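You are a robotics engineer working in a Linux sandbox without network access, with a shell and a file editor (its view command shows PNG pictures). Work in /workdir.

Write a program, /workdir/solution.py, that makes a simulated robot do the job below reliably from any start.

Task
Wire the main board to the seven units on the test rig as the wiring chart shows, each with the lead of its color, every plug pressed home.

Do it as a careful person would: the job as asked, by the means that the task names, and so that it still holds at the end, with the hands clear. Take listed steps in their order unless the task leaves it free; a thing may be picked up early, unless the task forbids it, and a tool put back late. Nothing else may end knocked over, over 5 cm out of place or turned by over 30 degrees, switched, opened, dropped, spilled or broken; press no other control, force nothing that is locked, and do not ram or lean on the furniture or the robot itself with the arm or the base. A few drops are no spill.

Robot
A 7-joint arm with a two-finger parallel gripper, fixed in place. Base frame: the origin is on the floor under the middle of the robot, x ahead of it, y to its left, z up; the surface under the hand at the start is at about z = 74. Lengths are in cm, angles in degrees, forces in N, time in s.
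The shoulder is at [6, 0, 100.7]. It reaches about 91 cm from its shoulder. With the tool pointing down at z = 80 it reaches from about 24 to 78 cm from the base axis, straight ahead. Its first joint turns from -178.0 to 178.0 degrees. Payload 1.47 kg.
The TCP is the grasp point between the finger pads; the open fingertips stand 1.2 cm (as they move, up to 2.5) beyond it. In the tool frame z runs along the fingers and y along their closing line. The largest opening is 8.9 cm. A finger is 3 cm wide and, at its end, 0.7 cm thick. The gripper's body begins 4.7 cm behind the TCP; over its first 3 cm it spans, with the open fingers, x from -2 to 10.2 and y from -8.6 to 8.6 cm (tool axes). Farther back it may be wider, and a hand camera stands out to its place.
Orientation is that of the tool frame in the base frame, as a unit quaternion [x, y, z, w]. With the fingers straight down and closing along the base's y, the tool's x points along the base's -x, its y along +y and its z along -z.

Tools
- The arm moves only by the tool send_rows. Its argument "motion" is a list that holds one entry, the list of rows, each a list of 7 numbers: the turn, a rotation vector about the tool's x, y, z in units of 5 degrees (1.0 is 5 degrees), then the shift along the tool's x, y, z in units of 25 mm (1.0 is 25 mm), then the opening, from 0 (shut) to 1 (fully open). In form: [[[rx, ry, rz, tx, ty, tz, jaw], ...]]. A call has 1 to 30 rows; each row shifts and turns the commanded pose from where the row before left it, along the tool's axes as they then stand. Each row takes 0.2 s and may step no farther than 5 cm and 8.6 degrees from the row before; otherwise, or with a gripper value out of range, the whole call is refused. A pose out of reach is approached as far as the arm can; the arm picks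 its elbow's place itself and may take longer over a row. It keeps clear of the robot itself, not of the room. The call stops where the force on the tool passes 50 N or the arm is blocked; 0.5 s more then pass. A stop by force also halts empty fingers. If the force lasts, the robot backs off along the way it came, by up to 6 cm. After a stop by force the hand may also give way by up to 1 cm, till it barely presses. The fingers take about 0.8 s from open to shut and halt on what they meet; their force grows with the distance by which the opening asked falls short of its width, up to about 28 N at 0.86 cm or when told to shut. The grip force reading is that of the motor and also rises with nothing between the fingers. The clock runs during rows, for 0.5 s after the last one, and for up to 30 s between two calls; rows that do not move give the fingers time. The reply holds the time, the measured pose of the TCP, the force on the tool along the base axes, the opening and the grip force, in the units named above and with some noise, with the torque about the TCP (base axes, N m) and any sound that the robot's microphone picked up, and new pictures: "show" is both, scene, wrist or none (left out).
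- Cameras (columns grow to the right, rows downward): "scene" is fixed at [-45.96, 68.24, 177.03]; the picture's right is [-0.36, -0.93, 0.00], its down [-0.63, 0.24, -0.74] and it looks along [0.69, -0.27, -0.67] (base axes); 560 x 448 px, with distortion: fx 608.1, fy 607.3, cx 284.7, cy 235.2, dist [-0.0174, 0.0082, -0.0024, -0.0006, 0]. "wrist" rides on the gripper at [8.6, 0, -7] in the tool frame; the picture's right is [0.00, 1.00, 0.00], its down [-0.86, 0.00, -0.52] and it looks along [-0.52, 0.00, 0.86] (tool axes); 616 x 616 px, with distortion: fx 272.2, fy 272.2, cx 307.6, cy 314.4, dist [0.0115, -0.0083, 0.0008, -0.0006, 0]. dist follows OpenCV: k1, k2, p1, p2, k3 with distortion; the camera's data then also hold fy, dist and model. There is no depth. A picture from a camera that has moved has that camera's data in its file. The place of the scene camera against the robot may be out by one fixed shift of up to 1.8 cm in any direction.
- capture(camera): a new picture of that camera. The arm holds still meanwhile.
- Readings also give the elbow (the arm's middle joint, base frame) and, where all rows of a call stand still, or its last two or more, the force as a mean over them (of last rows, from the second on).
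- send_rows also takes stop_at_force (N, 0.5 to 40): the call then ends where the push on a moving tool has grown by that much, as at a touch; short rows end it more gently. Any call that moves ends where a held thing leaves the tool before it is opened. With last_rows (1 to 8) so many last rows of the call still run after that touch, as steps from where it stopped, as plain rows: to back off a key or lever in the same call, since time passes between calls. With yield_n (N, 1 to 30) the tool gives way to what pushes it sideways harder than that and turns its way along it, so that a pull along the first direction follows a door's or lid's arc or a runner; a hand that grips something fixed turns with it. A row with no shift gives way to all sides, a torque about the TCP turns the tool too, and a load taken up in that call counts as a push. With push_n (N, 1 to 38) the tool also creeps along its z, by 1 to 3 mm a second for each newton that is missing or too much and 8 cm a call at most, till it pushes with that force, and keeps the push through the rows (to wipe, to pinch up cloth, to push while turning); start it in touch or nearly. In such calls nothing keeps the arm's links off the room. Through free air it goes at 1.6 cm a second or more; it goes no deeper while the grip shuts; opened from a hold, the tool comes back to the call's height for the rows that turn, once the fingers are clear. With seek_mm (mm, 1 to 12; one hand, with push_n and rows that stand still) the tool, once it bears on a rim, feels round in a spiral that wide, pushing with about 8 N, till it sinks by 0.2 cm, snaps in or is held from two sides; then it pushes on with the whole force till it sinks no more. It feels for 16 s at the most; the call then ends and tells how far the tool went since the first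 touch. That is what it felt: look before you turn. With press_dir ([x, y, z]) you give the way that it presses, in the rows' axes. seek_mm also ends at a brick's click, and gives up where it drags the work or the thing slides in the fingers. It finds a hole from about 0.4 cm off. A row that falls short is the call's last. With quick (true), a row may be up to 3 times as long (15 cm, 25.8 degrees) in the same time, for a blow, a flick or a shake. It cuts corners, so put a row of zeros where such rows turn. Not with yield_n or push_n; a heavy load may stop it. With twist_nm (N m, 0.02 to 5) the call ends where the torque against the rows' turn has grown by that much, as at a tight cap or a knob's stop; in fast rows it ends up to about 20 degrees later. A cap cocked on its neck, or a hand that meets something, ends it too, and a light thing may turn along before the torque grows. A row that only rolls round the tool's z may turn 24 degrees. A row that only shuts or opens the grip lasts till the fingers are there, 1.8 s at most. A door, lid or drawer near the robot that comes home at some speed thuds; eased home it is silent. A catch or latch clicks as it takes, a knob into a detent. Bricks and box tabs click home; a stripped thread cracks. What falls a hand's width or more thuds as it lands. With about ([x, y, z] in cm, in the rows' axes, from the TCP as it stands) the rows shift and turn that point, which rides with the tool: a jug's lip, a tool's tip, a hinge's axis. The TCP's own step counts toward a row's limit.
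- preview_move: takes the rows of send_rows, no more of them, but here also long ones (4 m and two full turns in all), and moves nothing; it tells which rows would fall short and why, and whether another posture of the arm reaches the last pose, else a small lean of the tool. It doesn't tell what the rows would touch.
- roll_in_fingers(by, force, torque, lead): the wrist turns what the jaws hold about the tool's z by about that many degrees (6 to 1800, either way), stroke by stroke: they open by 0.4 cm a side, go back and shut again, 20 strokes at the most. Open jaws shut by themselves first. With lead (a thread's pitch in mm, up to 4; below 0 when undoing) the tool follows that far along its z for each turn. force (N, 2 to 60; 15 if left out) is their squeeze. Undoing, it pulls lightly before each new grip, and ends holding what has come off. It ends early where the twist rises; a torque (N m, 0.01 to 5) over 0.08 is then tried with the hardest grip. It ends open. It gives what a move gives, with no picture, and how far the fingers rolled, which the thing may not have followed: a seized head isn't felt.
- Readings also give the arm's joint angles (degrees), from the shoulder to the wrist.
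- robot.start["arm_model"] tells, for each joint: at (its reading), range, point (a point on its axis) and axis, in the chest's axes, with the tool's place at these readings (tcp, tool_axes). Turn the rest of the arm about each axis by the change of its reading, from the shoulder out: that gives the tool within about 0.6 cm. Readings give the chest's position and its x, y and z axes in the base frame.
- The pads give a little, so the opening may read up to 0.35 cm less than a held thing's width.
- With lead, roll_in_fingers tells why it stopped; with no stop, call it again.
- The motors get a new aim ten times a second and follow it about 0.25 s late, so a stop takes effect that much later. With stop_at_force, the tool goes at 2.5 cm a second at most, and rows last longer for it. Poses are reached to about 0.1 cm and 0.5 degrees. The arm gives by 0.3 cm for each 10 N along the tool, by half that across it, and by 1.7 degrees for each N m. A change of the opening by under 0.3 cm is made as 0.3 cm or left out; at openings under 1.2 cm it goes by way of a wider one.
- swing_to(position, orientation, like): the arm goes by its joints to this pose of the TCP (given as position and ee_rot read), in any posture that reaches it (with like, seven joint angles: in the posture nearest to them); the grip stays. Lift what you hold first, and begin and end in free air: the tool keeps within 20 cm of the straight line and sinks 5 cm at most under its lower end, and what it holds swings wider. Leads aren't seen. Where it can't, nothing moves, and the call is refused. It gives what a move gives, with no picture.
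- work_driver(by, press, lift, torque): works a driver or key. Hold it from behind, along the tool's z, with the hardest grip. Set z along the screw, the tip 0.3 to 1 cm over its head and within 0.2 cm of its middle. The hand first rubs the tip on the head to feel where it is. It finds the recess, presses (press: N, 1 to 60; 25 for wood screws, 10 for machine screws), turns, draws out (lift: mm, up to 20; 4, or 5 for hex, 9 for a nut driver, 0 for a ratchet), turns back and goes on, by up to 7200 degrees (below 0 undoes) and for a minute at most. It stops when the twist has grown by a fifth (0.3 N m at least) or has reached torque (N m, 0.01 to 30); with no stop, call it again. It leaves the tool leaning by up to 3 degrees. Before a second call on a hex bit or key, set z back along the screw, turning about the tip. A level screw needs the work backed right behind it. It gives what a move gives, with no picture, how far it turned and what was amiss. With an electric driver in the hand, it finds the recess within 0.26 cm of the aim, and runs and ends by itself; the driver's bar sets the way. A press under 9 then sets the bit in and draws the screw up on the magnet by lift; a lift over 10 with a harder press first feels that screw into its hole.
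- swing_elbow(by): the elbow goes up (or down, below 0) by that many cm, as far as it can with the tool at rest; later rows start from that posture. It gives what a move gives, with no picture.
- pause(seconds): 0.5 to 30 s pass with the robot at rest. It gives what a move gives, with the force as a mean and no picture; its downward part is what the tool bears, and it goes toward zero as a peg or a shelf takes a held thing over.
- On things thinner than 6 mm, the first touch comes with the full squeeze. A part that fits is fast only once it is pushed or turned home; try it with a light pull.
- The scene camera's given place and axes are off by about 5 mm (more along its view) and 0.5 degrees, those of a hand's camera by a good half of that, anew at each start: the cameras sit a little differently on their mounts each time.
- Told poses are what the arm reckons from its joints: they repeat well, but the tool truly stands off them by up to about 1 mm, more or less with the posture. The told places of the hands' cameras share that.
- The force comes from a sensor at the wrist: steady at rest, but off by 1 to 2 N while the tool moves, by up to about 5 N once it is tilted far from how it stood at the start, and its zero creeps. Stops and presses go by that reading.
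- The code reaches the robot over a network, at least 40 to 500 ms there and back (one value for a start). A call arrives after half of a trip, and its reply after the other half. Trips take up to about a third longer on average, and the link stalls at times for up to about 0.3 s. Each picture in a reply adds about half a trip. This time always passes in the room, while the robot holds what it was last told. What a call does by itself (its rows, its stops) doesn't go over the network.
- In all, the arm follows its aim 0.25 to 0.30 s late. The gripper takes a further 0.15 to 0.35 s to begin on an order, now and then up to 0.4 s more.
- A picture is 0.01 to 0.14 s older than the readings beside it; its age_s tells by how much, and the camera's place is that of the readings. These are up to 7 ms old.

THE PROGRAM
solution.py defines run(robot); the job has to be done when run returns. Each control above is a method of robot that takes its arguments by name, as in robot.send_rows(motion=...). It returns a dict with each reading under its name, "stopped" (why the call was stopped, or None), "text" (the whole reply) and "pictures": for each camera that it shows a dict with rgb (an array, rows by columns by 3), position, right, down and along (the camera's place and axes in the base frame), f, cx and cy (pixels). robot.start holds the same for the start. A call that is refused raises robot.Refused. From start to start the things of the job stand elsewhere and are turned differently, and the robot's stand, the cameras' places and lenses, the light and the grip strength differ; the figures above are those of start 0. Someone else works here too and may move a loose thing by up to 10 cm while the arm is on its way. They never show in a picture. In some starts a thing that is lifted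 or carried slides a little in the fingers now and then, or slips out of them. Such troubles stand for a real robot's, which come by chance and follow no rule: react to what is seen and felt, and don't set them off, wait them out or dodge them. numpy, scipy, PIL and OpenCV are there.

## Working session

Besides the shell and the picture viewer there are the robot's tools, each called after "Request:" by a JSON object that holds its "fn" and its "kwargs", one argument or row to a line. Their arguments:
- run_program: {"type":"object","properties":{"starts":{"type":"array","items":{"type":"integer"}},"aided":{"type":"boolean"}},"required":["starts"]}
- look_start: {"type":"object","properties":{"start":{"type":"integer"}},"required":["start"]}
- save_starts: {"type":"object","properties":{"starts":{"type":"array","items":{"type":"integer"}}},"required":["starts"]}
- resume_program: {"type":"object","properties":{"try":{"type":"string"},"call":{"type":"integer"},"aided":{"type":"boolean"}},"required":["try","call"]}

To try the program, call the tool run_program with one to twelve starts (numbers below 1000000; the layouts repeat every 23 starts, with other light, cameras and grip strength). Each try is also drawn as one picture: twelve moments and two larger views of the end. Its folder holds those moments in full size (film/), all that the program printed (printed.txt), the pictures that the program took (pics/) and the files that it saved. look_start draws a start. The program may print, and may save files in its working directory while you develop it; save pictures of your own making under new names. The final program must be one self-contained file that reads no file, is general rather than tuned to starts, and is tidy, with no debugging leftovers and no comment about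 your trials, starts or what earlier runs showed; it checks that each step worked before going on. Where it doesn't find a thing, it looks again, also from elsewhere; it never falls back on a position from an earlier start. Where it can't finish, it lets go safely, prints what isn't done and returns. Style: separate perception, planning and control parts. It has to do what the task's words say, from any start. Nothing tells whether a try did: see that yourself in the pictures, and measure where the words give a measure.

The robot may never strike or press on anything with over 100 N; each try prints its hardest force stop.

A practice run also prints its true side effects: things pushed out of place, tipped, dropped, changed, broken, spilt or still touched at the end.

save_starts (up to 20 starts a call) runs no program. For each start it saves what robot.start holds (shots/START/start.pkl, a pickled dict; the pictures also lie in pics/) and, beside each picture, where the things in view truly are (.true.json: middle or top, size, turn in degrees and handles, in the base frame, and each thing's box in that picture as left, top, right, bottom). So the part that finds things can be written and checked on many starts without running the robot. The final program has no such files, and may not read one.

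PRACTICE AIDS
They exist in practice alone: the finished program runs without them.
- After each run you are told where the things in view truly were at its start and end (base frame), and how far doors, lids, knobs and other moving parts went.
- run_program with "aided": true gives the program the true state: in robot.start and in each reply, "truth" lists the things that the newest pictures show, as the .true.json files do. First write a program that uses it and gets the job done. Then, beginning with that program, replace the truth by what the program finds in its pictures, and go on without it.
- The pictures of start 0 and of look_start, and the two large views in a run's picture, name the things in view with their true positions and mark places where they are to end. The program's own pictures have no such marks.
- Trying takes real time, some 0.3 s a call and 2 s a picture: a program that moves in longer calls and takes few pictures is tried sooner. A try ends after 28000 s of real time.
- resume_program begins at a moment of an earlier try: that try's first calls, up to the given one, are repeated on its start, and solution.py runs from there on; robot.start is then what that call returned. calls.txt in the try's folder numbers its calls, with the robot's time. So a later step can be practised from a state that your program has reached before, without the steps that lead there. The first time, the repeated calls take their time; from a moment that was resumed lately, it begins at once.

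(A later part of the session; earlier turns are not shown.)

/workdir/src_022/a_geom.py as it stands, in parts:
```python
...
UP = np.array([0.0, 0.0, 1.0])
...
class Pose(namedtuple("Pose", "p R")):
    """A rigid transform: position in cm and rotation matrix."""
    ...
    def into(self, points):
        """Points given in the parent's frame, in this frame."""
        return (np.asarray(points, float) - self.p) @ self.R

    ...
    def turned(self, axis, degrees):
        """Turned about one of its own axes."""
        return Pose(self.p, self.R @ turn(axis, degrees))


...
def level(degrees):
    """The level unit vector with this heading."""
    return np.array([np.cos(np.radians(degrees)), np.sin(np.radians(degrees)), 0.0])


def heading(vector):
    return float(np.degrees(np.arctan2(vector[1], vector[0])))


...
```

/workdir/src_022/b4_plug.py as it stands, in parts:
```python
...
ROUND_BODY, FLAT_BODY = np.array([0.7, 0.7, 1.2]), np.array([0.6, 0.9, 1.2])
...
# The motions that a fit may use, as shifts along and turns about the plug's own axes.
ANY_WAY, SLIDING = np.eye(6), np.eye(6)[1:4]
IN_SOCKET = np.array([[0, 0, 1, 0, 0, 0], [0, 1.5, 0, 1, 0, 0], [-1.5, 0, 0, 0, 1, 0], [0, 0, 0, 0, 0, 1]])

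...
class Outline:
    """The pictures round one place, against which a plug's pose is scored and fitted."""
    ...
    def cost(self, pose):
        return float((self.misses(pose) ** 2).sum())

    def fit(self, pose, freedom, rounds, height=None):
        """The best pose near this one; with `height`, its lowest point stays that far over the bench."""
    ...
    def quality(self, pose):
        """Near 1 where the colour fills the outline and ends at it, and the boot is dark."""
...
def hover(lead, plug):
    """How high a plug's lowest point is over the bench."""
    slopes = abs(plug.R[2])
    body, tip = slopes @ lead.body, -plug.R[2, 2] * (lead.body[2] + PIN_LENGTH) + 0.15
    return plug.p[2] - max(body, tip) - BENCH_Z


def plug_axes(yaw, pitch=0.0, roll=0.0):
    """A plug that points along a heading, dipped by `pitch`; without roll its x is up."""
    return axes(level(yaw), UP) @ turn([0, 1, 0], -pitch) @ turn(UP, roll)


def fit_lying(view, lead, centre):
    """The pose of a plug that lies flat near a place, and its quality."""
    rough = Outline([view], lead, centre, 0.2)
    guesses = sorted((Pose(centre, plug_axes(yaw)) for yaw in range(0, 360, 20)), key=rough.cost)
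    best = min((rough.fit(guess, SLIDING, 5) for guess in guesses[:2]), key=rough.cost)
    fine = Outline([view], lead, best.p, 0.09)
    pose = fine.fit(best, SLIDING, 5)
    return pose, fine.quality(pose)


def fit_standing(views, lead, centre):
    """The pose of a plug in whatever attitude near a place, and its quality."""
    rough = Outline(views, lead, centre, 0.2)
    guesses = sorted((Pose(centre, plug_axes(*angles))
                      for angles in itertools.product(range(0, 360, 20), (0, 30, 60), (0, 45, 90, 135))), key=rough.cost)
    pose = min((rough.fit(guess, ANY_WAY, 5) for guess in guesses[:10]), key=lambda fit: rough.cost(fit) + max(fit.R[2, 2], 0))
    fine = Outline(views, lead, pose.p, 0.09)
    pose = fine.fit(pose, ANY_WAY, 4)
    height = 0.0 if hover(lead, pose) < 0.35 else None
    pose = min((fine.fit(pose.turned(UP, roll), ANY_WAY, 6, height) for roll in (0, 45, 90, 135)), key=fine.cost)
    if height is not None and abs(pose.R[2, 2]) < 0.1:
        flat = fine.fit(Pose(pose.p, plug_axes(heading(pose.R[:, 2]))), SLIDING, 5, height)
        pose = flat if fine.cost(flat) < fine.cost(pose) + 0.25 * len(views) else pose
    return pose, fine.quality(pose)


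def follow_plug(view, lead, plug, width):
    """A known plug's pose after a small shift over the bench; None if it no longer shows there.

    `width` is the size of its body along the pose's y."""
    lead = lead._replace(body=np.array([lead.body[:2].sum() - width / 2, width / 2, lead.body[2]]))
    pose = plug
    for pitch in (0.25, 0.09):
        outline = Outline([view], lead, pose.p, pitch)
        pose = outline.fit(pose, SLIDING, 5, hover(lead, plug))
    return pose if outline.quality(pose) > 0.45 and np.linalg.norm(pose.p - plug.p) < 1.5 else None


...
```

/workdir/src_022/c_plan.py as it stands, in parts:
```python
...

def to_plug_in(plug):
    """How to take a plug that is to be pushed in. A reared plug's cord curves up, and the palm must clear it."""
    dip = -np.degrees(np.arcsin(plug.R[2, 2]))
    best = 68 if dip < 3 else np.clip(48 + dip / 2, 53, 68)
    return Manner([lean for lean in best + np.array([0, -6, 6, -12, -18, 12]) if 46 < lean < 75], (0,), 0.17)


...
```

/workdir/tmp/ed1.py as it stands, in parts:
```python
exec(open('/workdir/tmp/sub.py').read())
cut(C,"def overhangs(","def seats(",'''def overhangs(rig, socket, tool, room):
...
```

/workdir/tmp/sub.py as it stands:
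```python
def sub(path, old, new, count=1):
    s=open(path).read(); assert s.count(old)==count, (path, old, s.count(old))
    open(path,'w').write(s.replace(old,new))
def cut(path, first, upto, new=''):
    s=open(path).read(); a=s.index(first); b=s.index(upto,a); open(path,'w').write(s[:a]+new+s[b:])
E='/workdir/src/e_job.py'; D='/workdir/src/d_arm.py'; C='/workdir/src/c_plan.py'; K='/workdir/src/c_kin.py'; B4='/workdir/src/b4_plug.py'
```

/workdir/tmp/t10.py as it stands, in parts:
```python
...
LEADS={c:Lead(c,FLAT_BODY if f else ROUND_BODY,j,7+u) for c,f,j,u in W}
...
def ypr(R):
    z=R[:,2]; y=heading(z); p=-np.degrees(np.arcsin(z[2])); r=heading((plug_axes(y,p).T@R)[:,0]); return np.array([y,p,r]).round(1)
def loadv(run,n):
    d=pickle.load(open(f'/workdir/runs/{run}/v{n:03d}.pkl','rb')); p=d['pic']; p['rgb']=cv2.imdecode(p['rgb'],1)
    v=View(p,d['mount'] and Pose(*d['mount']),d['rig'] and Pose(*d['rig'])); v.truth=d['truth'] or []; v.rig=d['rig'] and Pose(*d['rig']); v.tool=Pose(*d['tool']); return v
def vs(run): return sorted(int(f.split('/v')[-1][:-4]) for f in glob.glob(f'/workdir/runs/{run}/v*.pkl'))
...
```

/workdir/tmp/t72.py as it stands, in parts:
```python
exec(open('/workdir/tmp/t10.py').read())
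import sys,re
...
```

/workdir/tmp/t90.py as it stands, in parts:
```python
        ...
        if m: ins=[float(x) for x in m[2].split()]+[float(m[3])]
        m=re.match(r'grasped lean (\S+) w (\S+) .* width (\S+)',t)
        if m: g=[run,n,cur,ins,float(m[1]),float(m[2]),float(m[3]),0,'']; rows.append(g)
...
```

View /workdir/tmp/a.png

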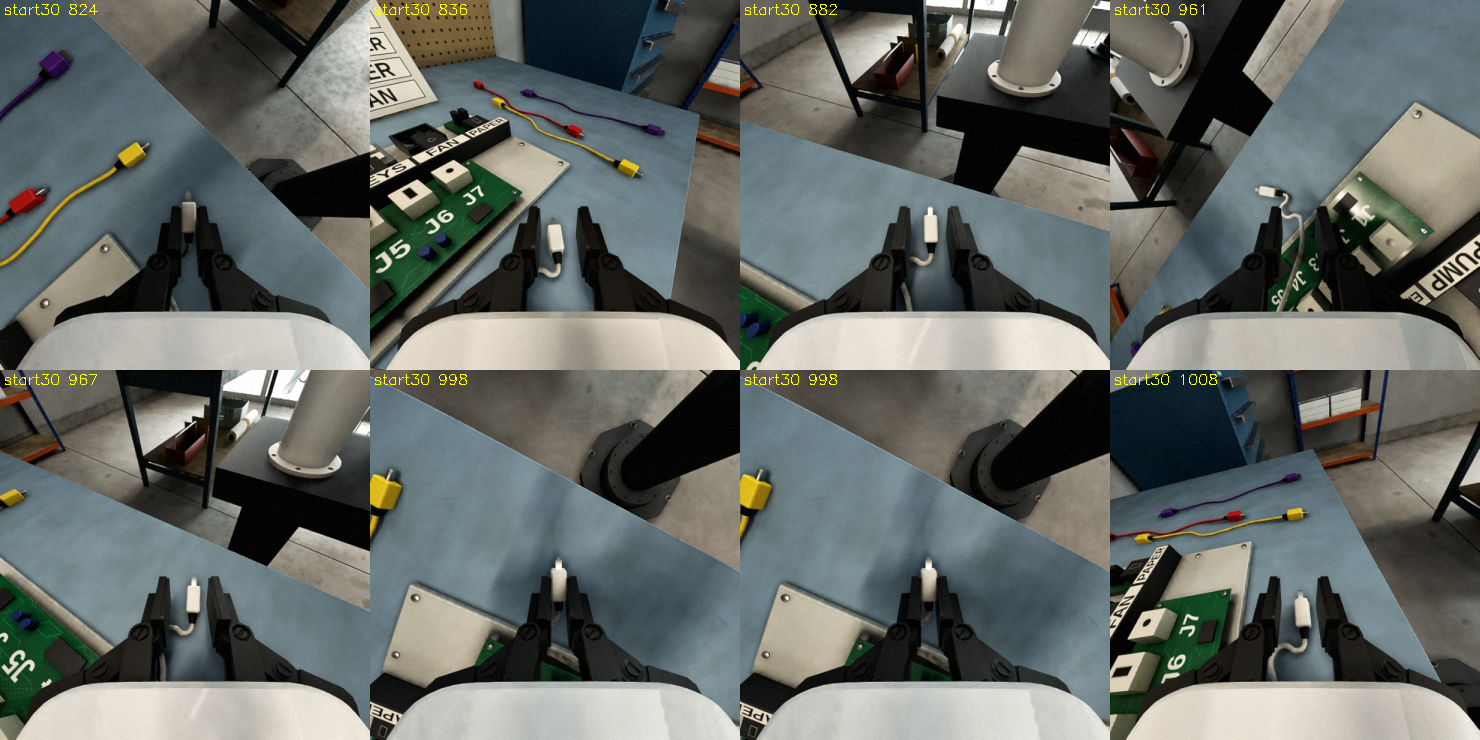

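```bash
cd /workdir; cat tmp/t72.py; cat tmp/ld.py; cat > tmp/t93.py <<'E'
exec(open('/workdir/tmp/t10.py').read())
import re,sys
from multiprocessing import Pool
def levelled(pose):
    roll = np.degrees(np.arctan2(pose.R[2, 1], pose.R[2, 0]))
    return pose.turned(UP, (roll + 45) % 90 - 45)
jobs=[]
for f in sorted(glob.glob('/workdir/runs/02[123]_start*/log.txt')):
    run=f.split('/')[-2]; j=None
    for l in open(f):
        if '] ' not in l: continue
        n=l[1:].split()[0]; t=l.split('] ',1)[1].strip()
        m=re.match(r'inspect (\w+) \[(.*?)\] \[(.*?)\] h (\S+)',t)
        if m:
            a=[float(x) for x in m[2].split()+m[3].split()]; j=None
            if m[1]=='white' and abs(a[4])<45 and float(m[4])==0 and (abs(a[4])>0.5 or abs(a[0])<22): j=[run,int(n),m[1],a,'']; jobs.append(j)
        m=re.match(r'grasped lean (\S+) w (\S+) .* width (\S+)',t)
        if m and j: j[4]=f'w{m[2]} ex {float(m[3])-float(m[2]):.2f}'; j=None
def work(j):
    run,n,c,a,ex=j; V=[k for k in vs(run) if k<=n][-2:]; views=[loadv(run,k) for k in V]; lead=LEADS[c]
    pose=views[0].rig@Pose(np.array(a[:3]),plug_axes(*a[3:]))
    T=[t for t in views[1].truth if t['name']==c+' plug' and np.linalg.norm(t['centre']-pose.p)<1.5]
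    if not T: return ''
    fine=Outline(views,lead,pose.p,0.09); pose=fine.fit(pose,ANY_WAY,4,0.0); c0=fine.cost(pose); out=f'{run[:3]}_{run[9:]} {n} {ex} true dip {90-T[0]["tilt"]} | est {ypr(pose.R)[1:].round()} e {pose.into(T[0]["centre"]).round(2)}'
    lv=pose
    for _ in range(2): lv=levelled(fine.fit(levelled(lv),ANY_WAY[:5],3,0.0))
    out+=f' | level {ypr(lv.R)[1:].round()} dc {fine.cost(lv)-c0:.2f} e {lv.into(T[0]["centre"]).round(2)}'
    fl=fine.fit(Pose(pose.p,plug_axes(heading(pose.R[:,2]))),SLIDING,5,0.0); out+=f' | flat dc {fine.cost(fl)-c0:.2f}'
    return re.sub(' +',' ',out)
with Pool(2) as p:
    for o in p.map(work,jobs):
        if o: print(o)
E
OMP_NUM_THREADS=1 python tmp/t93.py
```

```text
exec(open('/workdir/tmp/t10.py').read())
import sys,re
L=[]
for a in sys.argv[1:]:
    run,col,n=a.split(':'); lead=LEADS[col]; V=[k for k in vs(run) if k<=int(n)][-2:]; views=[loadv(run,k) for k in V]; rig=views[0].rig
    t=time.time(); F=standing_plugs(views,lead,lambda p,v:True)
    T=[np.array(x['centre']) for x in views[1].truth if x['name']==col+' plug']
    F=[f for f in F if min(np.linalg.norm(rig.out(SOCKETS)+UP-f.p,axis=1))>1.5]
    P=F[0]; tt=min(T,key=lambda c:np.linalg.norm(c-P.p)) if T else P.p; print(a,rig.into(P.p),ypr(rig.R.T@P.R),P.into(tt),[rig.into(v.camera.p).round() for v in views])
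    L+=[overlay(v,lead,P,h=4,size=230) for v in views]+[layer_ov(v,lead,P,size=230) for v in views[:1]]
save('/workdir/tmp/a.png',tile(L,6))
import glob,pickle,json,time
for _f in sorted(glob.glob('/workdir/src/[abc]*.py')): exec(open(_f).read())
np.set_printoptions(precision=2,suppress=True,linewidth=200)
def reps(run,pat='*'): return [pickle.load(open(f,'rb')) for f in sorted(glob.glob(f'/workdir/runs/{run}/rep_{pat}.pkl'))]
def save(n,im): cv2.imwrite(n,np.ascontiguousarray(im[...,::-1]) if im.ndim==3 else im)
def tile(L,cols):
    L=list(L)
    while len(L)%cols: L.append(L[0]*0)
    return np.vstack([np.hstack(L[i:i+cols]) for i in range(0,len(L),cols)])
021_1 216 w1.2 ex 0.00 true dip 22 | est [ 17. -102.] e [ 0.03 -0.03 -0.08] | level [ 21. -90.] dc 0.19 e [ 0.02 -0. -0.08] | flat dc 0.77
021_10 276 true dip 0 | est [-4. 25.] e [-0.33 0.23 -0.13] | level [-8. 0.] dc 0.49 e [-0.15 0.02 -0.16] | flat dc 0.62
021_10 401 w1.8 ex 0.04 true dip 6 | est [ 5. -10.] e [-0.19 0.06 -0.12] | level [ 8. -0.] dc 0.12 e [-0.08 0.08 -0.14] | flat dc 0.80
021_10 441 w1.2 ex 0.03 true dip 15 | est [17. 95.] e [-0.05 0.01 0.15] | level [18. 90.] dc 0.10 e [-0.06 -0.02 0.15] | flat dc 1.63
021_10 459 w1.2 ex 0.00 true dip 15 | est [18. 92.] e [-0.02 -0. 0.15] | level [19. 90.] dc 0.00 e [-0.02 -0.01 0.15] | flat dc 1.98
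021_11 228 w1.8 ex 0.01 true dip 0 | est [-3. 4.] e [-0.13 -0.05 0.17] | level [-3. -0.] dc 0.03 e [-0.08 -0.04 0.17] | flat dc 0.08
021_2 217 w1.8 ex 0.03 true dip 6 | est [3. 7.] e [-0.07 0.03 -0.05] | level [5. 0.] dc 0.04 e [-0.01 0.03 -0.05] | flat dc 0.29
021_3 239 w1.8 ex 0.01 true dip 5 | est [ 3. 12.] e [-0.13 0.05 -0.11] | level [7. 0.] dc 0.01 e [-0.05 0.04 -0.1 ] | flat dc 0.22
021_4 337 w1.8 ex 0.04 true dip 8 | est [ 3. 13.] e [-0.08 -0.11 -0.08] | level [7. 0.] dc 0.00 e [ 0.04 -0.11 -0.06] | flat dc 0.38
021_5 575 w1.2 ex -0.01 true dip 0 | est [ 1. 94.] e [0.03 0.06 0.09] | level [ 2. 90.] dc 0.06 e [0.02 0.04 0.09] | flat dc 1.37
021_7 220 w1.2 ex 0.01 true dip 8 | est [ 4. -99.] e [0.04 0.04 0.05] | level [ 4. -90.] dc 0.05 e [0.03 0.12 0.07] | flat dc 0.72
021_7 238 w1.2 ex 0.03 true dip 8 | est [ 9. -92.] e [-0.02 -0.01 -0.07] | level [ 10. -90.] dc 0.01 e [-0.02 -0.01 -0.06] | flat dc 1.04
021_8 472 true dip 5 | est [-6. 84.] e [ 0.12 -0.01 -0.03] | level [-10. 90.] dc 0.08 e [ 0.11 -0.01 -0.04] | flat dc 1.05
021_8 479 true dip 5 | est [-5. 85.] e [ 0.12 -0.04 -0.01] | level [-7. 90.] dc 0.06 e [ 0.11 -0.06 -0.01] | flat dc 1.07
021_8 522 w1.8 ex 0.00 true dip 25 | est [22. 5.] e [-0.04 0.09 0.07] | level [23. 0.] dc 0.00 e [-0. 0.07 0.06] | flat dc 2.06
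021_8 557 true dip 0 | est [-4. 8.] e [ 0.08 -0.07 0.05] | level [-9. 0.] dc 0.06 e [ 0.11 -0.07 0.05] | flat dc 0.14
021_8 576 w1.2 ex 0.04 true dip 0 | est [-2. 86.] e [ 0.05 -0. 0.08] | level [-4. 90.] dc 0.04 e [ 0.05 -0.02 0.09] | flat dc 1.09
021_8 596 w1.2 ex 0.00 true dip 0 | est [ 4. 96.] e [0.09 0.13 0. ] | level [ 8. 90.] dc -0.03 e [0.08 0.15 0.02] | flat dc 1.58
021_9 207 w1.8 ex -0.01 true dip 0 | est [-0. 8.] e [-0.12 0.06 0.04] | level [-3. 0.] dc 0.08 e [-0.06 0.06 0.03] | flat dc 0.12
021_9 229 w1.8 ex -0.01 true dip 0 | est [-3. 2.] e [-0.08 -0.01 -0.05] | level [-3. 0.] dc 0.00 e [-0.07 -0.01 -0.05] | flat dc 0.06
021_9 264 true dip 75 | est [22. 64.] e [ 0.11 -0.67 0.12] | level [25. 90.] dc 0.12 e [-0.19 -0.79 0.1 ] | flat dc 1.30
021_9 347 w1.8 ex 0.09 true dip 24 | est [22. 7.] e [-0.07 0.06 0.09] | level [25. -0.] dc 0.01 e [-0.01 0.06 0.1 ] | flat dc 1.62
022_23 65 w1.8 ex 0.05 true dip 19 | est [18. -4.] e [0.01 0.05 0.08] | level [19. -0.] dc 0.02 e [0.06 0.05 0.06] | flat dc 1.89
022_24 63 w1.8 ex 0.04 true dip 16 | est [14. -6.] e [-0.07 0.02 -0.03] | level [15. 0.] dc 0.03 e [-0.01 0.02 -0.04] | flat dc 1.36
022_25 48 w1.8 ex -0.01 true dip 0 | est [-3. 1.] e [-0.07 0.13 -0. ] | level [-3. 0.] dc 0.00 e [-0.06 0.12 -0. ] | flat dc 0.04
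022_25 95 w1.2 ex 0.02 true dip 20 | est [19. 94.] e [ 0.04 -0.06 0.09] | level [20. 90.] dc 0.02 e [ 0.03 -0.08 0.08] | flat dc 2.79
022_26 73 w1.8 ex 0.03 true dip 15 | est [14. 2.] e [-0.01 -0.06 0.03] | level [15. -0.] dc 0.01 e [ 0.02 -0.06 0.02] | flat dc 1.32
022_27 72 w1.8 ex 0.17 true dip 12 | est [ 7. 152.] e [0.28 0.08 0.05] | level [ 12. 180.] dc 0.16 e [ 0.04 -0.03 0.02] | flat dc 1.50
022_27 529 w1.8 ex 0.00 true dip 0 | est [2. 5.] e [-0.12 -0.06 0.04] | level [ 4. -0.] dc -0.00 e [-0.07 -0.08 0.04] | flat dc 0.11
022_27 550 w1.8 ex 0.04 true dip 0 | est [-4. 8.] e [0.12 0.04 0.02] | level [-9. 0.] dc 0.01 e [0.11 0.04 0.03] | flat dc 0.10
022_28 100 w1.8 ex 0.03 true dip 9 | est [ 5. 18.] e [-0.12 0.09 0.13] | level [9. 0.] dc 0.07 e [0.04 0.04 0.11] | flat dc 0.69
022_29 59 w1.8 ex 0.04 true dip 17 | est [16. -6.] e [-0.1 0.01 0.01] | level [18. -0.] dc 0.04 e [-0.04 0.01 -0.01] | flat dc 1.86
022_30 63 w1.8 ex 0.17 true dip 11 | est [ 8. 16.] e [-0.2 0.04 -0.1 ] | level [13. -0.] dc 0.03 e [-0.08 -0.04 -0.1 ] | flat dc 1.04
022_30 469 w1.8 ex 0.11 true dip 0 | est [ 8. 166.] e [0.05 0.04 0.09] | level [ 11. -180.] dc 0.22 e [-0.1 0.06 0.06] | flat dc 0.89
022_30 795 true dip -29 | est [-19. 120.] e [-0.12 0.04 0.2 ] | level [-19. 90.] dc 0.81 e [-0.33 -0.2 0.22] | flat dc 1.35
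022_30 811 w1.2 ex 0.05 true dip -23 | est [-26. 95.] e [-0.03 0.19 0.2 ] | level [-27. 90.] dc 0.06 e [-0.05 0.17 0.22] | flat dc 2.45
022_30 831 true dip 0 | est [-5. 86.] e [-0.22 0.14 0.06] | level [-5. 90.] dc 0.04 e [-0.2 0.11 0.07] | flat dc 1.00
022_30 845 true dip 0 | est [-6. 28.] e [-0.18 0.03 0.08] | level [-10. 0.] dc 0.60 e [ 0.1 -0.06 0.08] | flat dc 0.81
022_30 859 w1.2 ex -0.01 true dip 0 | est [-6. 96.] e [-0.02 0.19 0.09] | level [-7. 90.] dc 0.11 e [-0.05 0.15 0.1 ] | flat dc 1.17
022_30 877 true dip 0 | est [-6. 91.] e [-0.06 0.12 -0.15] | level [-6. 90.] dc 0.01 e [-0.06 0.1 -0.15] | flat dc 1.13
022_30 890 true dip 0 | est [-5. 87.] e [ 0.03 0.12 -0.19] | level [-6. 90.] dc 0.03 e [ 0.04 0.09 -0.2 ] | flat dc 1.18
022_30 922 w1.8 ex 0.03 true dip 18 | est [18. -4.] e [-0.08 0.01 0.05] | level [18. 0.] dc 0.03 e [-0.04 0.02 0.03] | flat dc 1.90
022_30 961 true dip 0 | est [ -9. 103.] e [ 0.04 0.26 -0.14] | level [-9. 90.] dc 0.16 e [-0.04 0.15 -0.13] | flat dc 1.49
022_30 975 true dip 0 | est [-4. 91.] e [-0.07 0.09 -0.09] | level [-4. 90.] dc 0.00 e [-0.07 0.08 -0.1 ] | flat dc 1.09
022_30 990 w1.2 ex -0.01 true dip 0 | est [-9. 91.] e [-0.12 0.17 -0.13] | level [-9. 90.] dc 0.00 e [-0.12 0.16 -0.13] | flat dc 1.31
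022_30 1005 true dip 0 | est [ -5. 101.] e [0.01 0.19 0.02] | level [-4. 90.] dc 0.09 e [-0.07 0.09 0.02] | flat dc 1.12
022_31 99 w1.8 ex 0.04 true dip 18 | est [17. 4.] e [-0.07 -0.03 0.04] | level [18. -0.] dc 0.01 e [-0.03 -0.04 0.03] | flat dc 1.68
022_32 51 w1.8 ex 0.03 true dip 0 | est [-3. 7.] e [-0.22 -0.24 0.25] | level [-4. 0.] dc 0.07 e [-0.11 -0.25 0.25] | flat dc 0.14
022_32 118 true dip 34 | est [ 25. 179.] e [-0.32 0.1 -0.36] | level [ 25. 180.] dc -0.00 e [-0.33 0.1 -0.38] | flat dc -0.13
022_32 132 w1.2 ex 0.05 true dip 34 | est [ 37. 138.] e [-0.11 0.03 0.01] | level [ 41. -180.] dc 0.38 e [-0.09 0.1 -0.02] | flat dc 1.55
022_33 65 w1.8 ex 0.00 true dip 21 | est [20. 6.] e [-0.09 -0.04 -0.07] | level [21. 0.] dc 0.03 e [-0.03 -0.05 -0.09] | flat dc 2.14
022_34 50 w1.8 ex 0.01 true dip 0 | est [-4. 3.] e [-0.14 -0.09 0.07] | level [-4. 0.] dc 0.02 e [-0.08 -0.09 0.07] | flat dc 0.07
022_34 103 w1.2 ex -0.02 true dip 22 | est [21. 77.] e [-0.22 0.03 0.02] | level [23. 90.] dc 0.12 e [-0.18 -0.01 0.01] | flat dc 2.59
023_23 87 true dip 15 | est [14. -2.] e [0.02 0.1 0.07] | level [14. -0.] dc 0.00 e [0.05 0.09 0.07] | flat dc 1.32
023_25 58 w1.8 ex -0.01 true dip 0 | est [-3. 1.] e [-0.09 0.07 0.05] | level [-3. -0.] dc 0.00 e [-0.07 0.07 0.05] | flat dc 0.05
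023_25 107 true dip 22 | est [22. 93.] e [-0.07 -0.02 0.07] | level [22. 90.] dc 0.03 e [-0.08 -0.04 0.06] | flat dc 2.31
023_32 61 w1.8 ex -0.01 true dip 0 | est [-4. 3.] e [-0.14 -0.23 0.14] | level [-4. 0.] dc 0.01 e [-0.09 -0.23 0.14] | flat dc 0.07
023_32 137 true dip 22 | est [ 24. 132.] e [-0.11 0.06 -0.02] | level [27. 90.] dc 0.95 e [-0.3 -0.14 -0.03] | flat dc 0.84
023_34 59 w1.8 ex 0.01 true dip 0 | est [-3. 5.] e [-0.15 -0.08 0.05] | level [-4. 0.] dc 0.03 e [-0.09 -0.08 0.05] | flat dc 0.09
023_34 106 true dip 22 | est [20. 79.] e [-0.23 0.01 -0. ] | level [21. 90.] dc 0.20 e [-0.2 -0.03 -0.01] | flat dc 3.04
```

```bash
cd /workdir; python - <<'E'
exec(open('/workdir/tmp/sub.py').read())
sub(B4,'''ANY_WAY, SLIDING = np.eye(6), np.eye(6)[1:4]
''','''ANY_WAY = np.eye(6)
''')
sub(B4,'''def fit_lying(view, lead, centre):''','''def dip_of(plug):
    return float(-np.degrees(np.arcsin(np.clip(plug.R[2, 2], -1, 1))))


def sliding(plug, tipping=False):
    """A plug's motions over the bench: two level shifts, a turn about the vertical and maybe a change of its dip."""
    turns = [UP, level(heading(plug.R[:, 2]) + 90)][:1 + tipping] @ plug.R
    return np.block([[plug.R[:2], np.zeros((2, 3))], [np.zeros_like(turns), turns]])


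def fit_lying(view, lead, centre):''')
sub(B4,'''    best = min((rough.fit(guess, SLIDING, 5) for guess in guesses[:2]), key=rough.cost)
    fine = Outline([view], lead, best.p, 0.09)
    pose = fine.fit(best, SLIDING, 5)
    return pose, fine.quality(pose)
''','''    best = min((rough.fit(guess, sliding(guess), 5) for guess in guesses[:2]), key=rough.cost)
    fine = Outline([view], lead, best.p, 0.09)
    pose = fine.fit(best, sliding(best), 5)
    return pose, fine.quality(pose)


def settled(outline, plug):
    """A plug on the bench mostly lies level across, and often along too: the plainest pose that fits about as well."""
    options = [(plug, 0.45)]
    for roll, tipping in itertools.product((0, 90), (False, True)):
        guess = Pose(plug.p, plug_axes(heading(plug.R[:, 2]), tipping * dip_of(plug), roll))
        pose = outline.fit(guess, sliding(guess, tipping), 5, 0.0)
        options.append((pose, tipping * (0.15 if dip_of(pose) > 0 else 0.4)))
    return min(options, key=lambda option: outline.cost(option[0]) + option[1])[0]
''')
cut(B4,'''    if height is not None and abs(pose.R[2, 2]) < 0.1:''','''    return pose, fine.quality(pose)


def follow_plug''','''    if height is not None and abs(dip_of(pose)) < 45:
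        pose = settled(fine, pose)
''')
sub(B4,'''        pose = outline.fit(pose, SLIDING, 5, hover(lead, plug))''','''        pose = outline.fit(pose, sliding(pose), 5, hover(lead, plug))''')
sub(C,'''    dip = -np.degrees(np.arcsin(plug.R[2, 2]))
    best = 68 if dip < 3 else np.clip(48 + dip / 2, 53, 68)
''','''    best = 68 if dip_of(plug) < 3 and not kinked else np.clip(48 + dip_of(plug) / 2, 53, 68)
''')
sub(C,'''def to_plug_in(plug):
    """How to take a plug that is to be pushed in. A reared plug's cord curves up, and the palm must clear it."""''','''def to_plug_in(plug, kinked):
    """How to take a plug that is to be pushed in. The hand must clear a reared plug's cord, or one that is `kinked`."""''')
E
cat > tmp/t94.py <<'E'
exec(open('/workdir/tmp/t10.py').read())
import re,sys
from multiprocessing import Pool
jobs=[]
for f in sorted(glob.glob('/workdir/runs/02[123]_start*/log.txt')):
    run=f.split('/')[-2]; j=None
    for l in open(f):
        if '] ' not in l: continue
        n=l[1:].split()[0]; t=l.split('] ',1)[1].strip()
        m=re.match(r'inspect (\w+) \[(.*?)\] \[(.*?)\] h (\S+)',t)
        if m:
            a=[float(x) for x in m[2].split()+m[3].split()]; j=None
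            if abs(a[4])<45 and float(m[4])==0 and 'err' in t and (abs(a[4])>0.5 or abs(a[0])<22): j=[run,int(n),m[1],a,'']; jobs.append(j)
        m=re.match(r'grasped lean (\S+) w (\S+) .* width (\S+)',t)
        if m and j: j[4]=f'w{m[2]} ex {float(m[3])-float(m[2]):.2f}'; j=None
def work(j):
    run,n,c,a,ex=j; V=[k for k in vs(run) if k<=n][-2:]; views=[loadv(run,k) for k in V]; lead=LEADS[c]
    old=views[0].rig@Pose(np.array(a[:3]),plug_axes(*a[3:]))
    T=[t for t in views[1].truth if t['name']==c+' plug' and np.linalg.norm(t['centre']-old.p)<1.5]
    if not T: return None
    fine=Outline(views,lead,old.p,0.09); free=fine.fit(old,ANY_WAY,4,0.0); new=settled(fine,free); td=90-T[0]['tilt']
    e=lambda P:np.r_[(P.p-T[0]['centre'])@plug_axes(heading(P.R[:,2]),dip_of(P)),dip_of(P)-td]
    return c,e(free),e(new),f'{run[:3]}_{run[9:]} {n} {c} {ex} true dip {td} old {a[4:]} new {ypr(new.R)[1:].round()} e {e(new)}',abs((ypr(new.R)[2]+45)%90-45)>3
with Pool(2) as p: R=[r for r in p.map(work,jobs) if r]
for c in LEADS:
    r=[x for x in R if x[0]==c]
    if r: print(c,len(r),'free rms',np.sqrt(np.mean([x[1]**2 for x in r],0)),'new rms',np.sqrt(np.mean([x[2]**2 for x in r],0)),'mean',np.mean([x[2] for x in r],0),'rolled',sum(x[4] for x in r))
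for x in R:
    if abs(x[2][3])>5.5 or abs(x[2][0])>0.22 or (x[4] and LEADS[x[0]].body is FLAT_BODY): print(x[3])
E
time OMP_NUM_THREADS=1 python tmp/t94.py
```

```text
blue 20 free rms [0.07 0.09 0.1  3.35] new rms [0.16 0.09 0.1  9.45] mean [-0.03  0.03  0.   -2.75] rolled 0
red 23 free rms [0.08 0.08 0.08 1.77] new rms [0.08 0.08 0.08 2.38] mean [ 0.05  0.02 -0.03  1.96] rolled 0
purple 35 free rms [0.06 0.09 0.08 2.59] new rms [0.05 0.09 0.09 2.75] mean [ 0.01  0.03 -0.03  1.  ] rolled 4
yellow 26 free rms [0.06 0.1  0.08 2.27] new rms [0.07 0.1  0.07 2.27] mean [-0.02  0.03  0.    0.67] rolled 3
white 60 free rms [0.15 0.1  0.11 8.11] new rms [0.19 0.09 0.1  8.66] mean [-0.05  0.02 -0.03 -1.36] rolled 3
orange 1 free rms [0.01 0.02 0.08 2.81] new rms [0.12 0.08 0.02 6.03] mean [-0.12 -0.08 -0.02  6.03] rolled 0
021_1 216 white w1.2 ex 0.00 true dip 22 old [16.0, -103.0] new [-0. 90.] e [ -0.4   -0.05  -0.08 -22.  ]
021_1 311 yellow w1.4 ex 0.01 true dip 22 old [24.0, -161.0] new [29. -0.] e [-0.02  0.01 -0.02  6.64]
021_10 276 white  true dip 0 old [-4.0, 25.0] new [-4. 25.] e [ 0.4  -0.07  0.13 -4.16]
021_4 261 purple w1.2 ex 0.00 true dip 16 old [22.0, 92.0] new [23. 90.] e [0.14 0.   0.07 7.11]
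021_4 581 red w1.4 ex 0.00 true dip 11 old [16.0, 91.0] new [17. -0.] e [ 0.17 -0.04  0.14  6.  ]
021_5 424 purple  true dip 24 old [22.0, 67.0] new [22. 67.] e [-0.07 -0.02  0.01 -1.79]
021_5 440 purple  true dip 24 old [24.0, -114.0] new [  24. -114.] e [-0.06 -0.03 -0.04  0.04]
021_5 457 purple w1.2 ex 0.02 true dip 24 old [20.0, -117.0] new [  21. -117.] e [-0.07  0.04  0.02 -3.45]
021_5 477 purple w1.2 ex -0.01 true dip 2 old [2.0, 54.0] new [ 2. 54.] e [ 0.02  0.02  0.   -0.27]
021_7 220 white w1.2 ex 0.01 true dip 8 old [5.0, -99.0] new [-0. 90.] e [-0.2   0.01 -0.13 -8.  ]
021_7 238 white w1.2 ex 0.03 true dip 8 old [9.0, -92.0] new [-0. 90.] e [-0.2  -0.06  0.06 -8.  ]
021_8 161 purple w1.2 ex 0.00 true dip 12 old [18.0, 91.0] new [18. 90.] e [ 0.13  0.06 -0.01  6.25]
021_8 596 white w1.2 ex 0.00 true dip 0 old [4.0, 96.0] new [ 8. 90.] e [ 0.15 -0.07 -0.02  7.56]
021_9 264 white  true dip 75 old [24.0, 63.0] new [28. 90.] e [ -0.78   0.18  -0.09 -47.12]
022_23 516 blue w1.4 ex 0.04 true dip 27 old [22.0, -177.0] new [ 0. 90.] e [ -0.5   -0.06  -0.09 -27.  ]
022_26 737 orange w1.4 ex 0.00 true dip 16 old [19.0, 71.0] new [22. 90.] e [-0.12 -0.08 -0.02  6.03]
022_27 550 white w1.8 ex 0.04 true dip 0 old [-0.0, 0.0] new [-0.  0.] e [-0.3  -0.09 -0.01 -0.  ]
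022_30 469 white w1.8 ex 0.11 true dip 0 old [9.0, 167.0] new [10.  0.] e [-0.11  0.05 -0.06 10.15]
022_30 795 white  true dip -29 old [-18.0, 120.0] new [-19. 120.] e [-0.02  0.12 -0.2   9.97]
022_32 118 white  true dip 34 old [25.0, -178.0] new [-0.  0.] e [ -0.9    0.15   0.21 -34.  ]
022_32 132 white w1.2 ex 0.05 true dip 34 old [37.0, 138.0] new [ 37. 138.] e [-0.06  0.1  -0.01  2.77]
022_32 629 blue w1.4 ex 0.00 true dip 26 old [19.0, -177.0] new [20. 90.] e [ 0.07  0.19  0.26 -5.7 ]
022_34 907 blue w1.4 ex 0.01 true dip 31 old [27.0, 177.0] new [-0.  0.] e [ -0.5   -0.01   0.13 -31.  ]
023_32 137 white  true dip 22 old [24.0, 132.0] new [32. -0.] e [-0.23  0.16  0.05 10.4 ]
real	0m14.446s
user	0m26.600s
sys	0m1.384s
```

```bash
cd /workdir; python - <<'E'
exec(open('/workdir/tmp/sub.py').read())
cut(B4,'''    options = [(plug, 0.45)]''','''

def fit_standing''','''    dip, options = dip_of(plug), [(plug, 0.45)]
    for roll, tipping in itertools.product((0, 90), (False, True)):
        if (outline.lead.body is FLAT_BODY and abs(dip) < 45) if tipping else -12 < dip < 6:
            guess = Pose(plug.p, plug_axes(heading(plug.R[:, 2]), tipping * dip, roll))
            options.append((outline.fit(guess, sliding(guess, tipping), 5, 0.0), 0.15 * tipping))
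    return min(options, key=lambda option: outline.cost(option[0]) + option[1])[0]
''')
sub(B4,'''    if height is not None and abs(dip_of(pose)) < 45:
''','''    if height is not None:
''')
E
time OMP_NUM_THREADS=1 python tmp/t94.py; sed -n '/^def settled/,/^def follow_plug/p' src/b4_plug.py
```

```text
blue 20 free rms [0.07 0.09 0.1  3.35] new rms [0.07 0.09 0.1  3.31] mean [ 0.04  0.04  0.02 -1.75] rolled 13
red 23 free rms [0.08 0.08 0.08 1.77] new rms [0.08 0.08 0.08 1.77] mean [ 0.06  0.02 -0.03  1.15] rolled 11
purple 35 free rms [0.06 0.09 0.08 2.59] new rms [0.05 0.09 0.09 2.75] mean [ 0.01  0.03 -0.03  1.  ] rolled 4
yellow 26 free rms [0.06 0.1  0.08 2.27] new rms [0.06 0.1  0.08 2.27] mean [ 0.03  0.03  0.   -1.28] rolled 21
white 60 free rms [0.15 0.1  0.11 8.11] new rms [0.15 0.09 0.11 7.01] mean [-0.03  0.02 -0.02 -0.55] rolled 3
orange 1 free rms [0.01 0.02 0.08 2.81] new rms [0.01 0.02 0.08 2.81] mean [ 0.01  0.02 -0.08  2.81] rolled 1
021_10 276 white  true dip 0 old [-4.0, 25.0] new [-4. 25.] e [ 0.4  -0.07  0.13 -4.16]
021_3 534 blue w1.4 ex 0.04 true dip 34 old [27.0, -112.0] new [  26. -111.] e [ 0.08 -0.11  0.07 -7.98]
021_4 261 purple w1.2 ex 0.00 true dip 16 old [22.0, 92.0] new [23. 90.] e [0.14 0.   0.07 7.11]
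021_5 424 purple  true dip 24 old [22.0, 67.0] new [22. 67.] e [-0.07 -0.02  0.01 -1.79]
021_5 440 purple  true dip 24 old [24.0, -114.0] new [  24. -114.] e [-0.06 -0.03 -0.04  0.04]
021_5 457 purple w1.2 ex 0.02 true dip 24 old [20.0, -117.0] new [  21. -117.] e [-0.07  0.04  0.02 -3.45]
021_5 477 purple w1.2 ex -0.01 true dip 2 old [2.0, 54.0] new [ 2. 54.] e [ 0.02  0.02  0.   -0.27]
021_7 220 white w1.2 ex 0.01 true dip 8 old [5.0, -99.0] new [-0. 90.] e [-0.2   0.01 -0.13 -8.  ]
021_8 161 purple w1.2 ex 0.00 true dip 12 old [18.0, 91.0] new [18. 90.] e [ 0.13  0.06 -0.01  6.25]
021_8 596 white w1.2 ex 0.00 true dip 0 old [4.0, 96.0] new [ 8. 90.] e [ 0.15 -0.07 -0.02  7.56]
021_9 264 white  true dip 75 old [24.0, 63.0] new [28. 90.] e [ -0.78   0.18  -0.09 -47.12]
022_27 550 white w1.8 ex 0.04 true dip 0 old [-0.0, 0.0] new [-0.  0.] e [-0.3  -0.09 -0.01 -0.  ]
022_30 469 white w1.8 ex 0.11 true dip 0 old [9.0, 167.0] new [10.  0.] e [-0.11  0.05 -0.06 10.15]
022_30 795 white  true dip -29 old [-18.0, 120.0] new [-19. 120.] e [-0.02  0.12 -0.2   9.97]
022_30 990 white w1.2 ex -0.01 true dip 0 old [-9.0, 91.0] new [-8. 90.] e [ 0.14  0.12  0.11 -7.77]
022_32 118 white  true dip 34 old [25.0, -178.0] new [25.  0.] e [-0.33  0.09  0.36 -9.11]
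022_32 132 white w1.2 ex 0.05 true dip 34 old [37.0, 138.0] new [ 37. 138.] e [-0.06  0.1  -0.01  2.77]
022_32 629 blue w1.4 ex 0.00 true dip 26 old [19.0, -177.0] new [  19. -177.] e [ 0.09  0.19  0.26 -6.56]
023_32 137 white  true dip 22 old [24.0, 132.0] new [32. -0.] e [-0.23  0.16  0.05 10.4 ]
def settled(outline, plug):
    """A plug on the bench mostly lies level across, and often along too: the plainest pose that fits about as well."""
    dip, options = dip_of(plug), [(plug, 0.45)]
    for roll, tipping in itertools.product((0, 90), (False, True)):
        if (outline.lead.body is FLAT_BODY and abs(dip) < 45) if tipping else -12 < dip < 6:
            guess = Pose(plug.p, plug_axes(heading(plug.R[:, 2]), tipping * dip, roll))
            options.append((outline.fit(guess, sliding(guess, tipping), 5, 0.0), 0.15 * tipping))
    return min(options, key=lambda option: outline.cost(option[0]) + option[1])[0]


def fit_standing(views, lead, centre):
    """The pose of a plug in whatever attitude near a place, and its quality."""
    rough = Outline(views, lead, centre, 0.2)
    guesses = sorted((Pose(centre, plug_axes(*angles))
                      for angles in itertools.product(range(0, 360, 20), (0, 30, 60), (0, 45, 90, 135))), key=rough.cost)
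    pose = min((rough.fit(guess, ANY_WAY, 5) for guess in guesses[:10]), key=lambda fit: rough.cost(fit) + max(fit.R[2, 2], 0))
    fine = Outline(views, lead, pose.p, 0.09)
    pose = fine.fit(pose, ANY_WAY, 4)
    height = 0.0 if hover(lead, pose) < 0.35 else None
    pose = min((fine.fit(pose.turned(UP, roll), ANY_WAY, 6, height) for roll in (0, 45, 90, 135)), key=fine.cost)
    if height is not None:
        pose = settled(fine, pose)
    return pose, fine.quality(pose)


def follow_plug(view, lead, plug, width):
real	0m13.714s
user	0m24.529s
sys	0m1.467s
```

```bash
cd /workdir; cat runs/02[012]_*/log.txt | grep grasped | sed -E 's/.*lean (\S+) w (\S+) .*width (\S+) .*/\1 \2 \3/' | awk '{k=($1>44&&$1!=60?"in":"carry") " " $2; e=sprintf("%.2f",$3-$2); c[k" "e]++} END{for(x in c) print x, c[x]}' | sort -k1,1 -k2,2 -k3,3g | awk '{k=$1" "$2; if(k!=p) printf "\n%s: ",k; p=k; printf "%s(%d) ",$3,$4}'; echo; cat tmp/fake.py | head -70
```

```text
carry 1.2: -0.01(3) 0.00(1) 0.02(1) 0.04(1) 0.05(2) 
carry 1.4: -0.01(2) 0.00(5) 0.01(6) 
carry 1.8: -0.01(8) 0.00(12) 0.01(5) 0.03(1) 0.04(2) 0.07(1) 0.10(1) 
in 1.2: -0.02(3) -0.01(5) 0.00(16) 0.01(6) 0.02(2) 0.03(4) 0.04(2) 0.05(3) 0.08(1) 
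in 1.4: -0.01(11) 0.00(70) 0.01(42) 0.03(5) 0.04(30) 0.05(2) 0.10(1) 
in 1.8: -0.02(3) -0.01(13) 0.00(49) 0.01(17) 0.02(2) 0.03(12) 0.04(23) 0.05(4) 0.07(1) 0.09(2) 0.11(1) 0.17(2) 
import sys,glob,pickle,json,time
for _f in sorted(glob.glob('/workdir/src/[a-e]*.py')): exec(open(_f).read())
np.set_printoptions(precision=1,suppress=True,linewidth=220)
W=[('blue',0,0,1),('red',0,1,0),('purple',1,2,4),('yellow',0,3,3),('white',1,4,2),('green',1,5,6),('orange',0,6,5)]
LEADS=[Lead(c,FLAT_BODY if f else ROUND_BODY,j,7+u) for c,f,j,u in W]
class Fake:
    class Refused(Exception): pass
    def __init__(s,st): s.start=st; s.k=Kinematics(st); s.q=np.array(st['joint angles']); s.t=0; s.w=8.9; s.nsw=0; s.maxq4=0
    def pose(s): p,R=s.k.forward(s.q[None])[:2]; return Pose(p[0],R[0])
    def rep(s):
        P=s.pose(); return {'position':P.p,'ee_rot':Rotation.from_matrix(P.R).as_quat(),'joint angles':s.q,'ft_force':np.zeros(3),'width':s.w,'stopped':None,'heard':'snap','text':''}
    def preview_move(s,motion): return {'text':''}
    def send_rows(s,motion,**k):
        P=s.pose()
        for r in motion[0]:
            P=P@Pose(np.array(r[3:6])*2.5,from_rotvec(np.radians(np.array(r[:3])*5))); s.q=s.k.inverse(P,s.q[None],4)[0][0]; s.t+=.2
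        s.t+=.8; s.w=max(r[6]*8.9,s.grip); return s.rep()
    def swing_to(s,position,orientation,like):
        s.t+=1.3+np.abs(s.q-like).max()/55; s.q=np.array(like); s.nsw+=1; s.maxq4=max(s.maxq4,like[3]); return s.rep()
def layout(k,rng):
    st=pickle.load(open(f'/workdir/shots/{k}/start.pkl','rb')); v=View(st['pictures']['scene']); rig,_=locate_board(v); ch,sc=locate_chart(v,rig)
    t=json.load(open(glob.glob(f'/workdir/shots/{k}/pics/*scene*.true.json')[0])); t=t if isinstance(t,list) else t.get('things',t)
    loose={}
    for l in LEADS:
        P=[np.array(x['centre']) for x in t if x['name']==l.colour+' plug']
        if len(P)<2:
            u=-rng.uniform(28,48); v0=rng.uniform(-17,2); P=[rig.out([u,v0,.7]),rig.out([u+rng.normal(0,3),v0+28.4,.7])]
        loose[l.colour]=[Pose(a,plug_axes(heading(a-b)+rng.normal(0,6))) for a,b in (P,P[::-1])]
    return st,rig,ch,loose
def survey(s,*a):
    s.rig=T[1]; furnish(s.room,s.rig); put_chart(s.room,T[2],3.0)
    s.view([0, 3, 3.7], 24, tilt=-12); s.view([0, 22, 13], 36, tilt=-35); [s.view([0, 3, 3.7], 22, side, 25) for side in (0, -90)]
    put_chart(s.room,T[2],.3); s.leads=LEADS
    for c,P in T[3].items(): s.records[c].plugs=[Sighting(p,False) for p in P]
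def scan(s,spot):
    s.view([*spot,0],39,tilt=-18)
    for c,P in T[3].items(): s.records[c].plugs=[Sighting(p,False) for p in P]
def inspect(s,lead,place,side,reach):
    way=s.arm.reach_any(stereo_ways(place,side)); s.arm.move(way[1:])
    if lead.board in s.seated:
        place=s.rig.out(np.r_[s.rig.into(place)[:2],1])
        r=rng; pitch=r.uniform(0,30); P=Pose(place+[r.normal(0,1.5),r.normal(0,1.5),0],plug_axes(heading(place-s.seated[lead.board].p)+r.normal(0,20),pitch,r.uniform(0,180) if pitch>12 else 90*r.integers(2)))
        return P.moved(-UP*hover(lead,P))
    P=min(T[3][lead.colour],key=lambda p:np.linalg.norm(p.p-place)); return P.moved(-UP*hover(lead,P))
Bench.survey,Bench.scan,Bench.inspect=survey,scan,inspect
_shut,_carry=Hand.confirm,Hand.carry
def shut(s,lead,grip,t): f.grip=s.arm.width=grip.width; s.lead=lead; _shut(s,lead,grip,t)
def carry(s,ways):
    e=_carry(s,ways); l=s.lead; grip=s.grip
    if e.p[2]<77: T[3][l.colour]=[e.moved([0,0,-.15]),e.at([0,0,-28]).turned([1,0,0],180).moved([0,0,-.15])]
    out.append(f"{l.colour[:3]}{'B' if l.board in s.bench.seated else 'A' if e.p[2]>77 else 'R'}:{np.degrees(np.arctan2(grip.hold.R[2,2],-grip.hold.R[0,2])):.0f}/{wrap(attitude(s.bench.rig.inverse()@e)[0]):.0f}"); return e
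Hand.confirm,Hand.carry=shut,carry
follow_plug=lambda v,l,p,w:p
Bench.look=lambda s:None
spot_mouths=lambda *a:[]
presence=lambda *a:1
_ts=Hand.take_seated
def ts(s,lead,k,w): _ts(s,lead,k,w); g=s.grip; out.append(f"P{k}:{np.degrees(np.arctan2(g.hold.R[2,2],-g.hold.R[0,2])):.0f}/{wrap(attitude(s.bench.rig.inverse()@g.plug)[0]):.0f}")
Hand.take_seated=ts
_lg=Bench.view
def lg(s,t,d,*a,**k):
    _lg(s,t,d,*a,**k)
    if 'rolls' in k : c=s.rig.inverse()@s.arm.pose; out.append(f"{c.out(CAMERA).round().astype(int)}")
Bench.view=lg
if __name__=='__main__':
  for k in map(int,sys.argv[1:]):
    rng=np.random.default_rng(k); T=layout(k%12,rng); f=Fake(T[0]); f.grip=0; j=Job(f); t=time.time(); out=[]
    try: j.work()
    except Setback as e: print('!!',e)
    print(k,'seated',len(j.bench.seated),f'sim {f.t:.0f} real {time.time()-t:.0f} swings {f.nsw} q4 {f.maxq4:.0f}',' '.join(out),flush=True)
```

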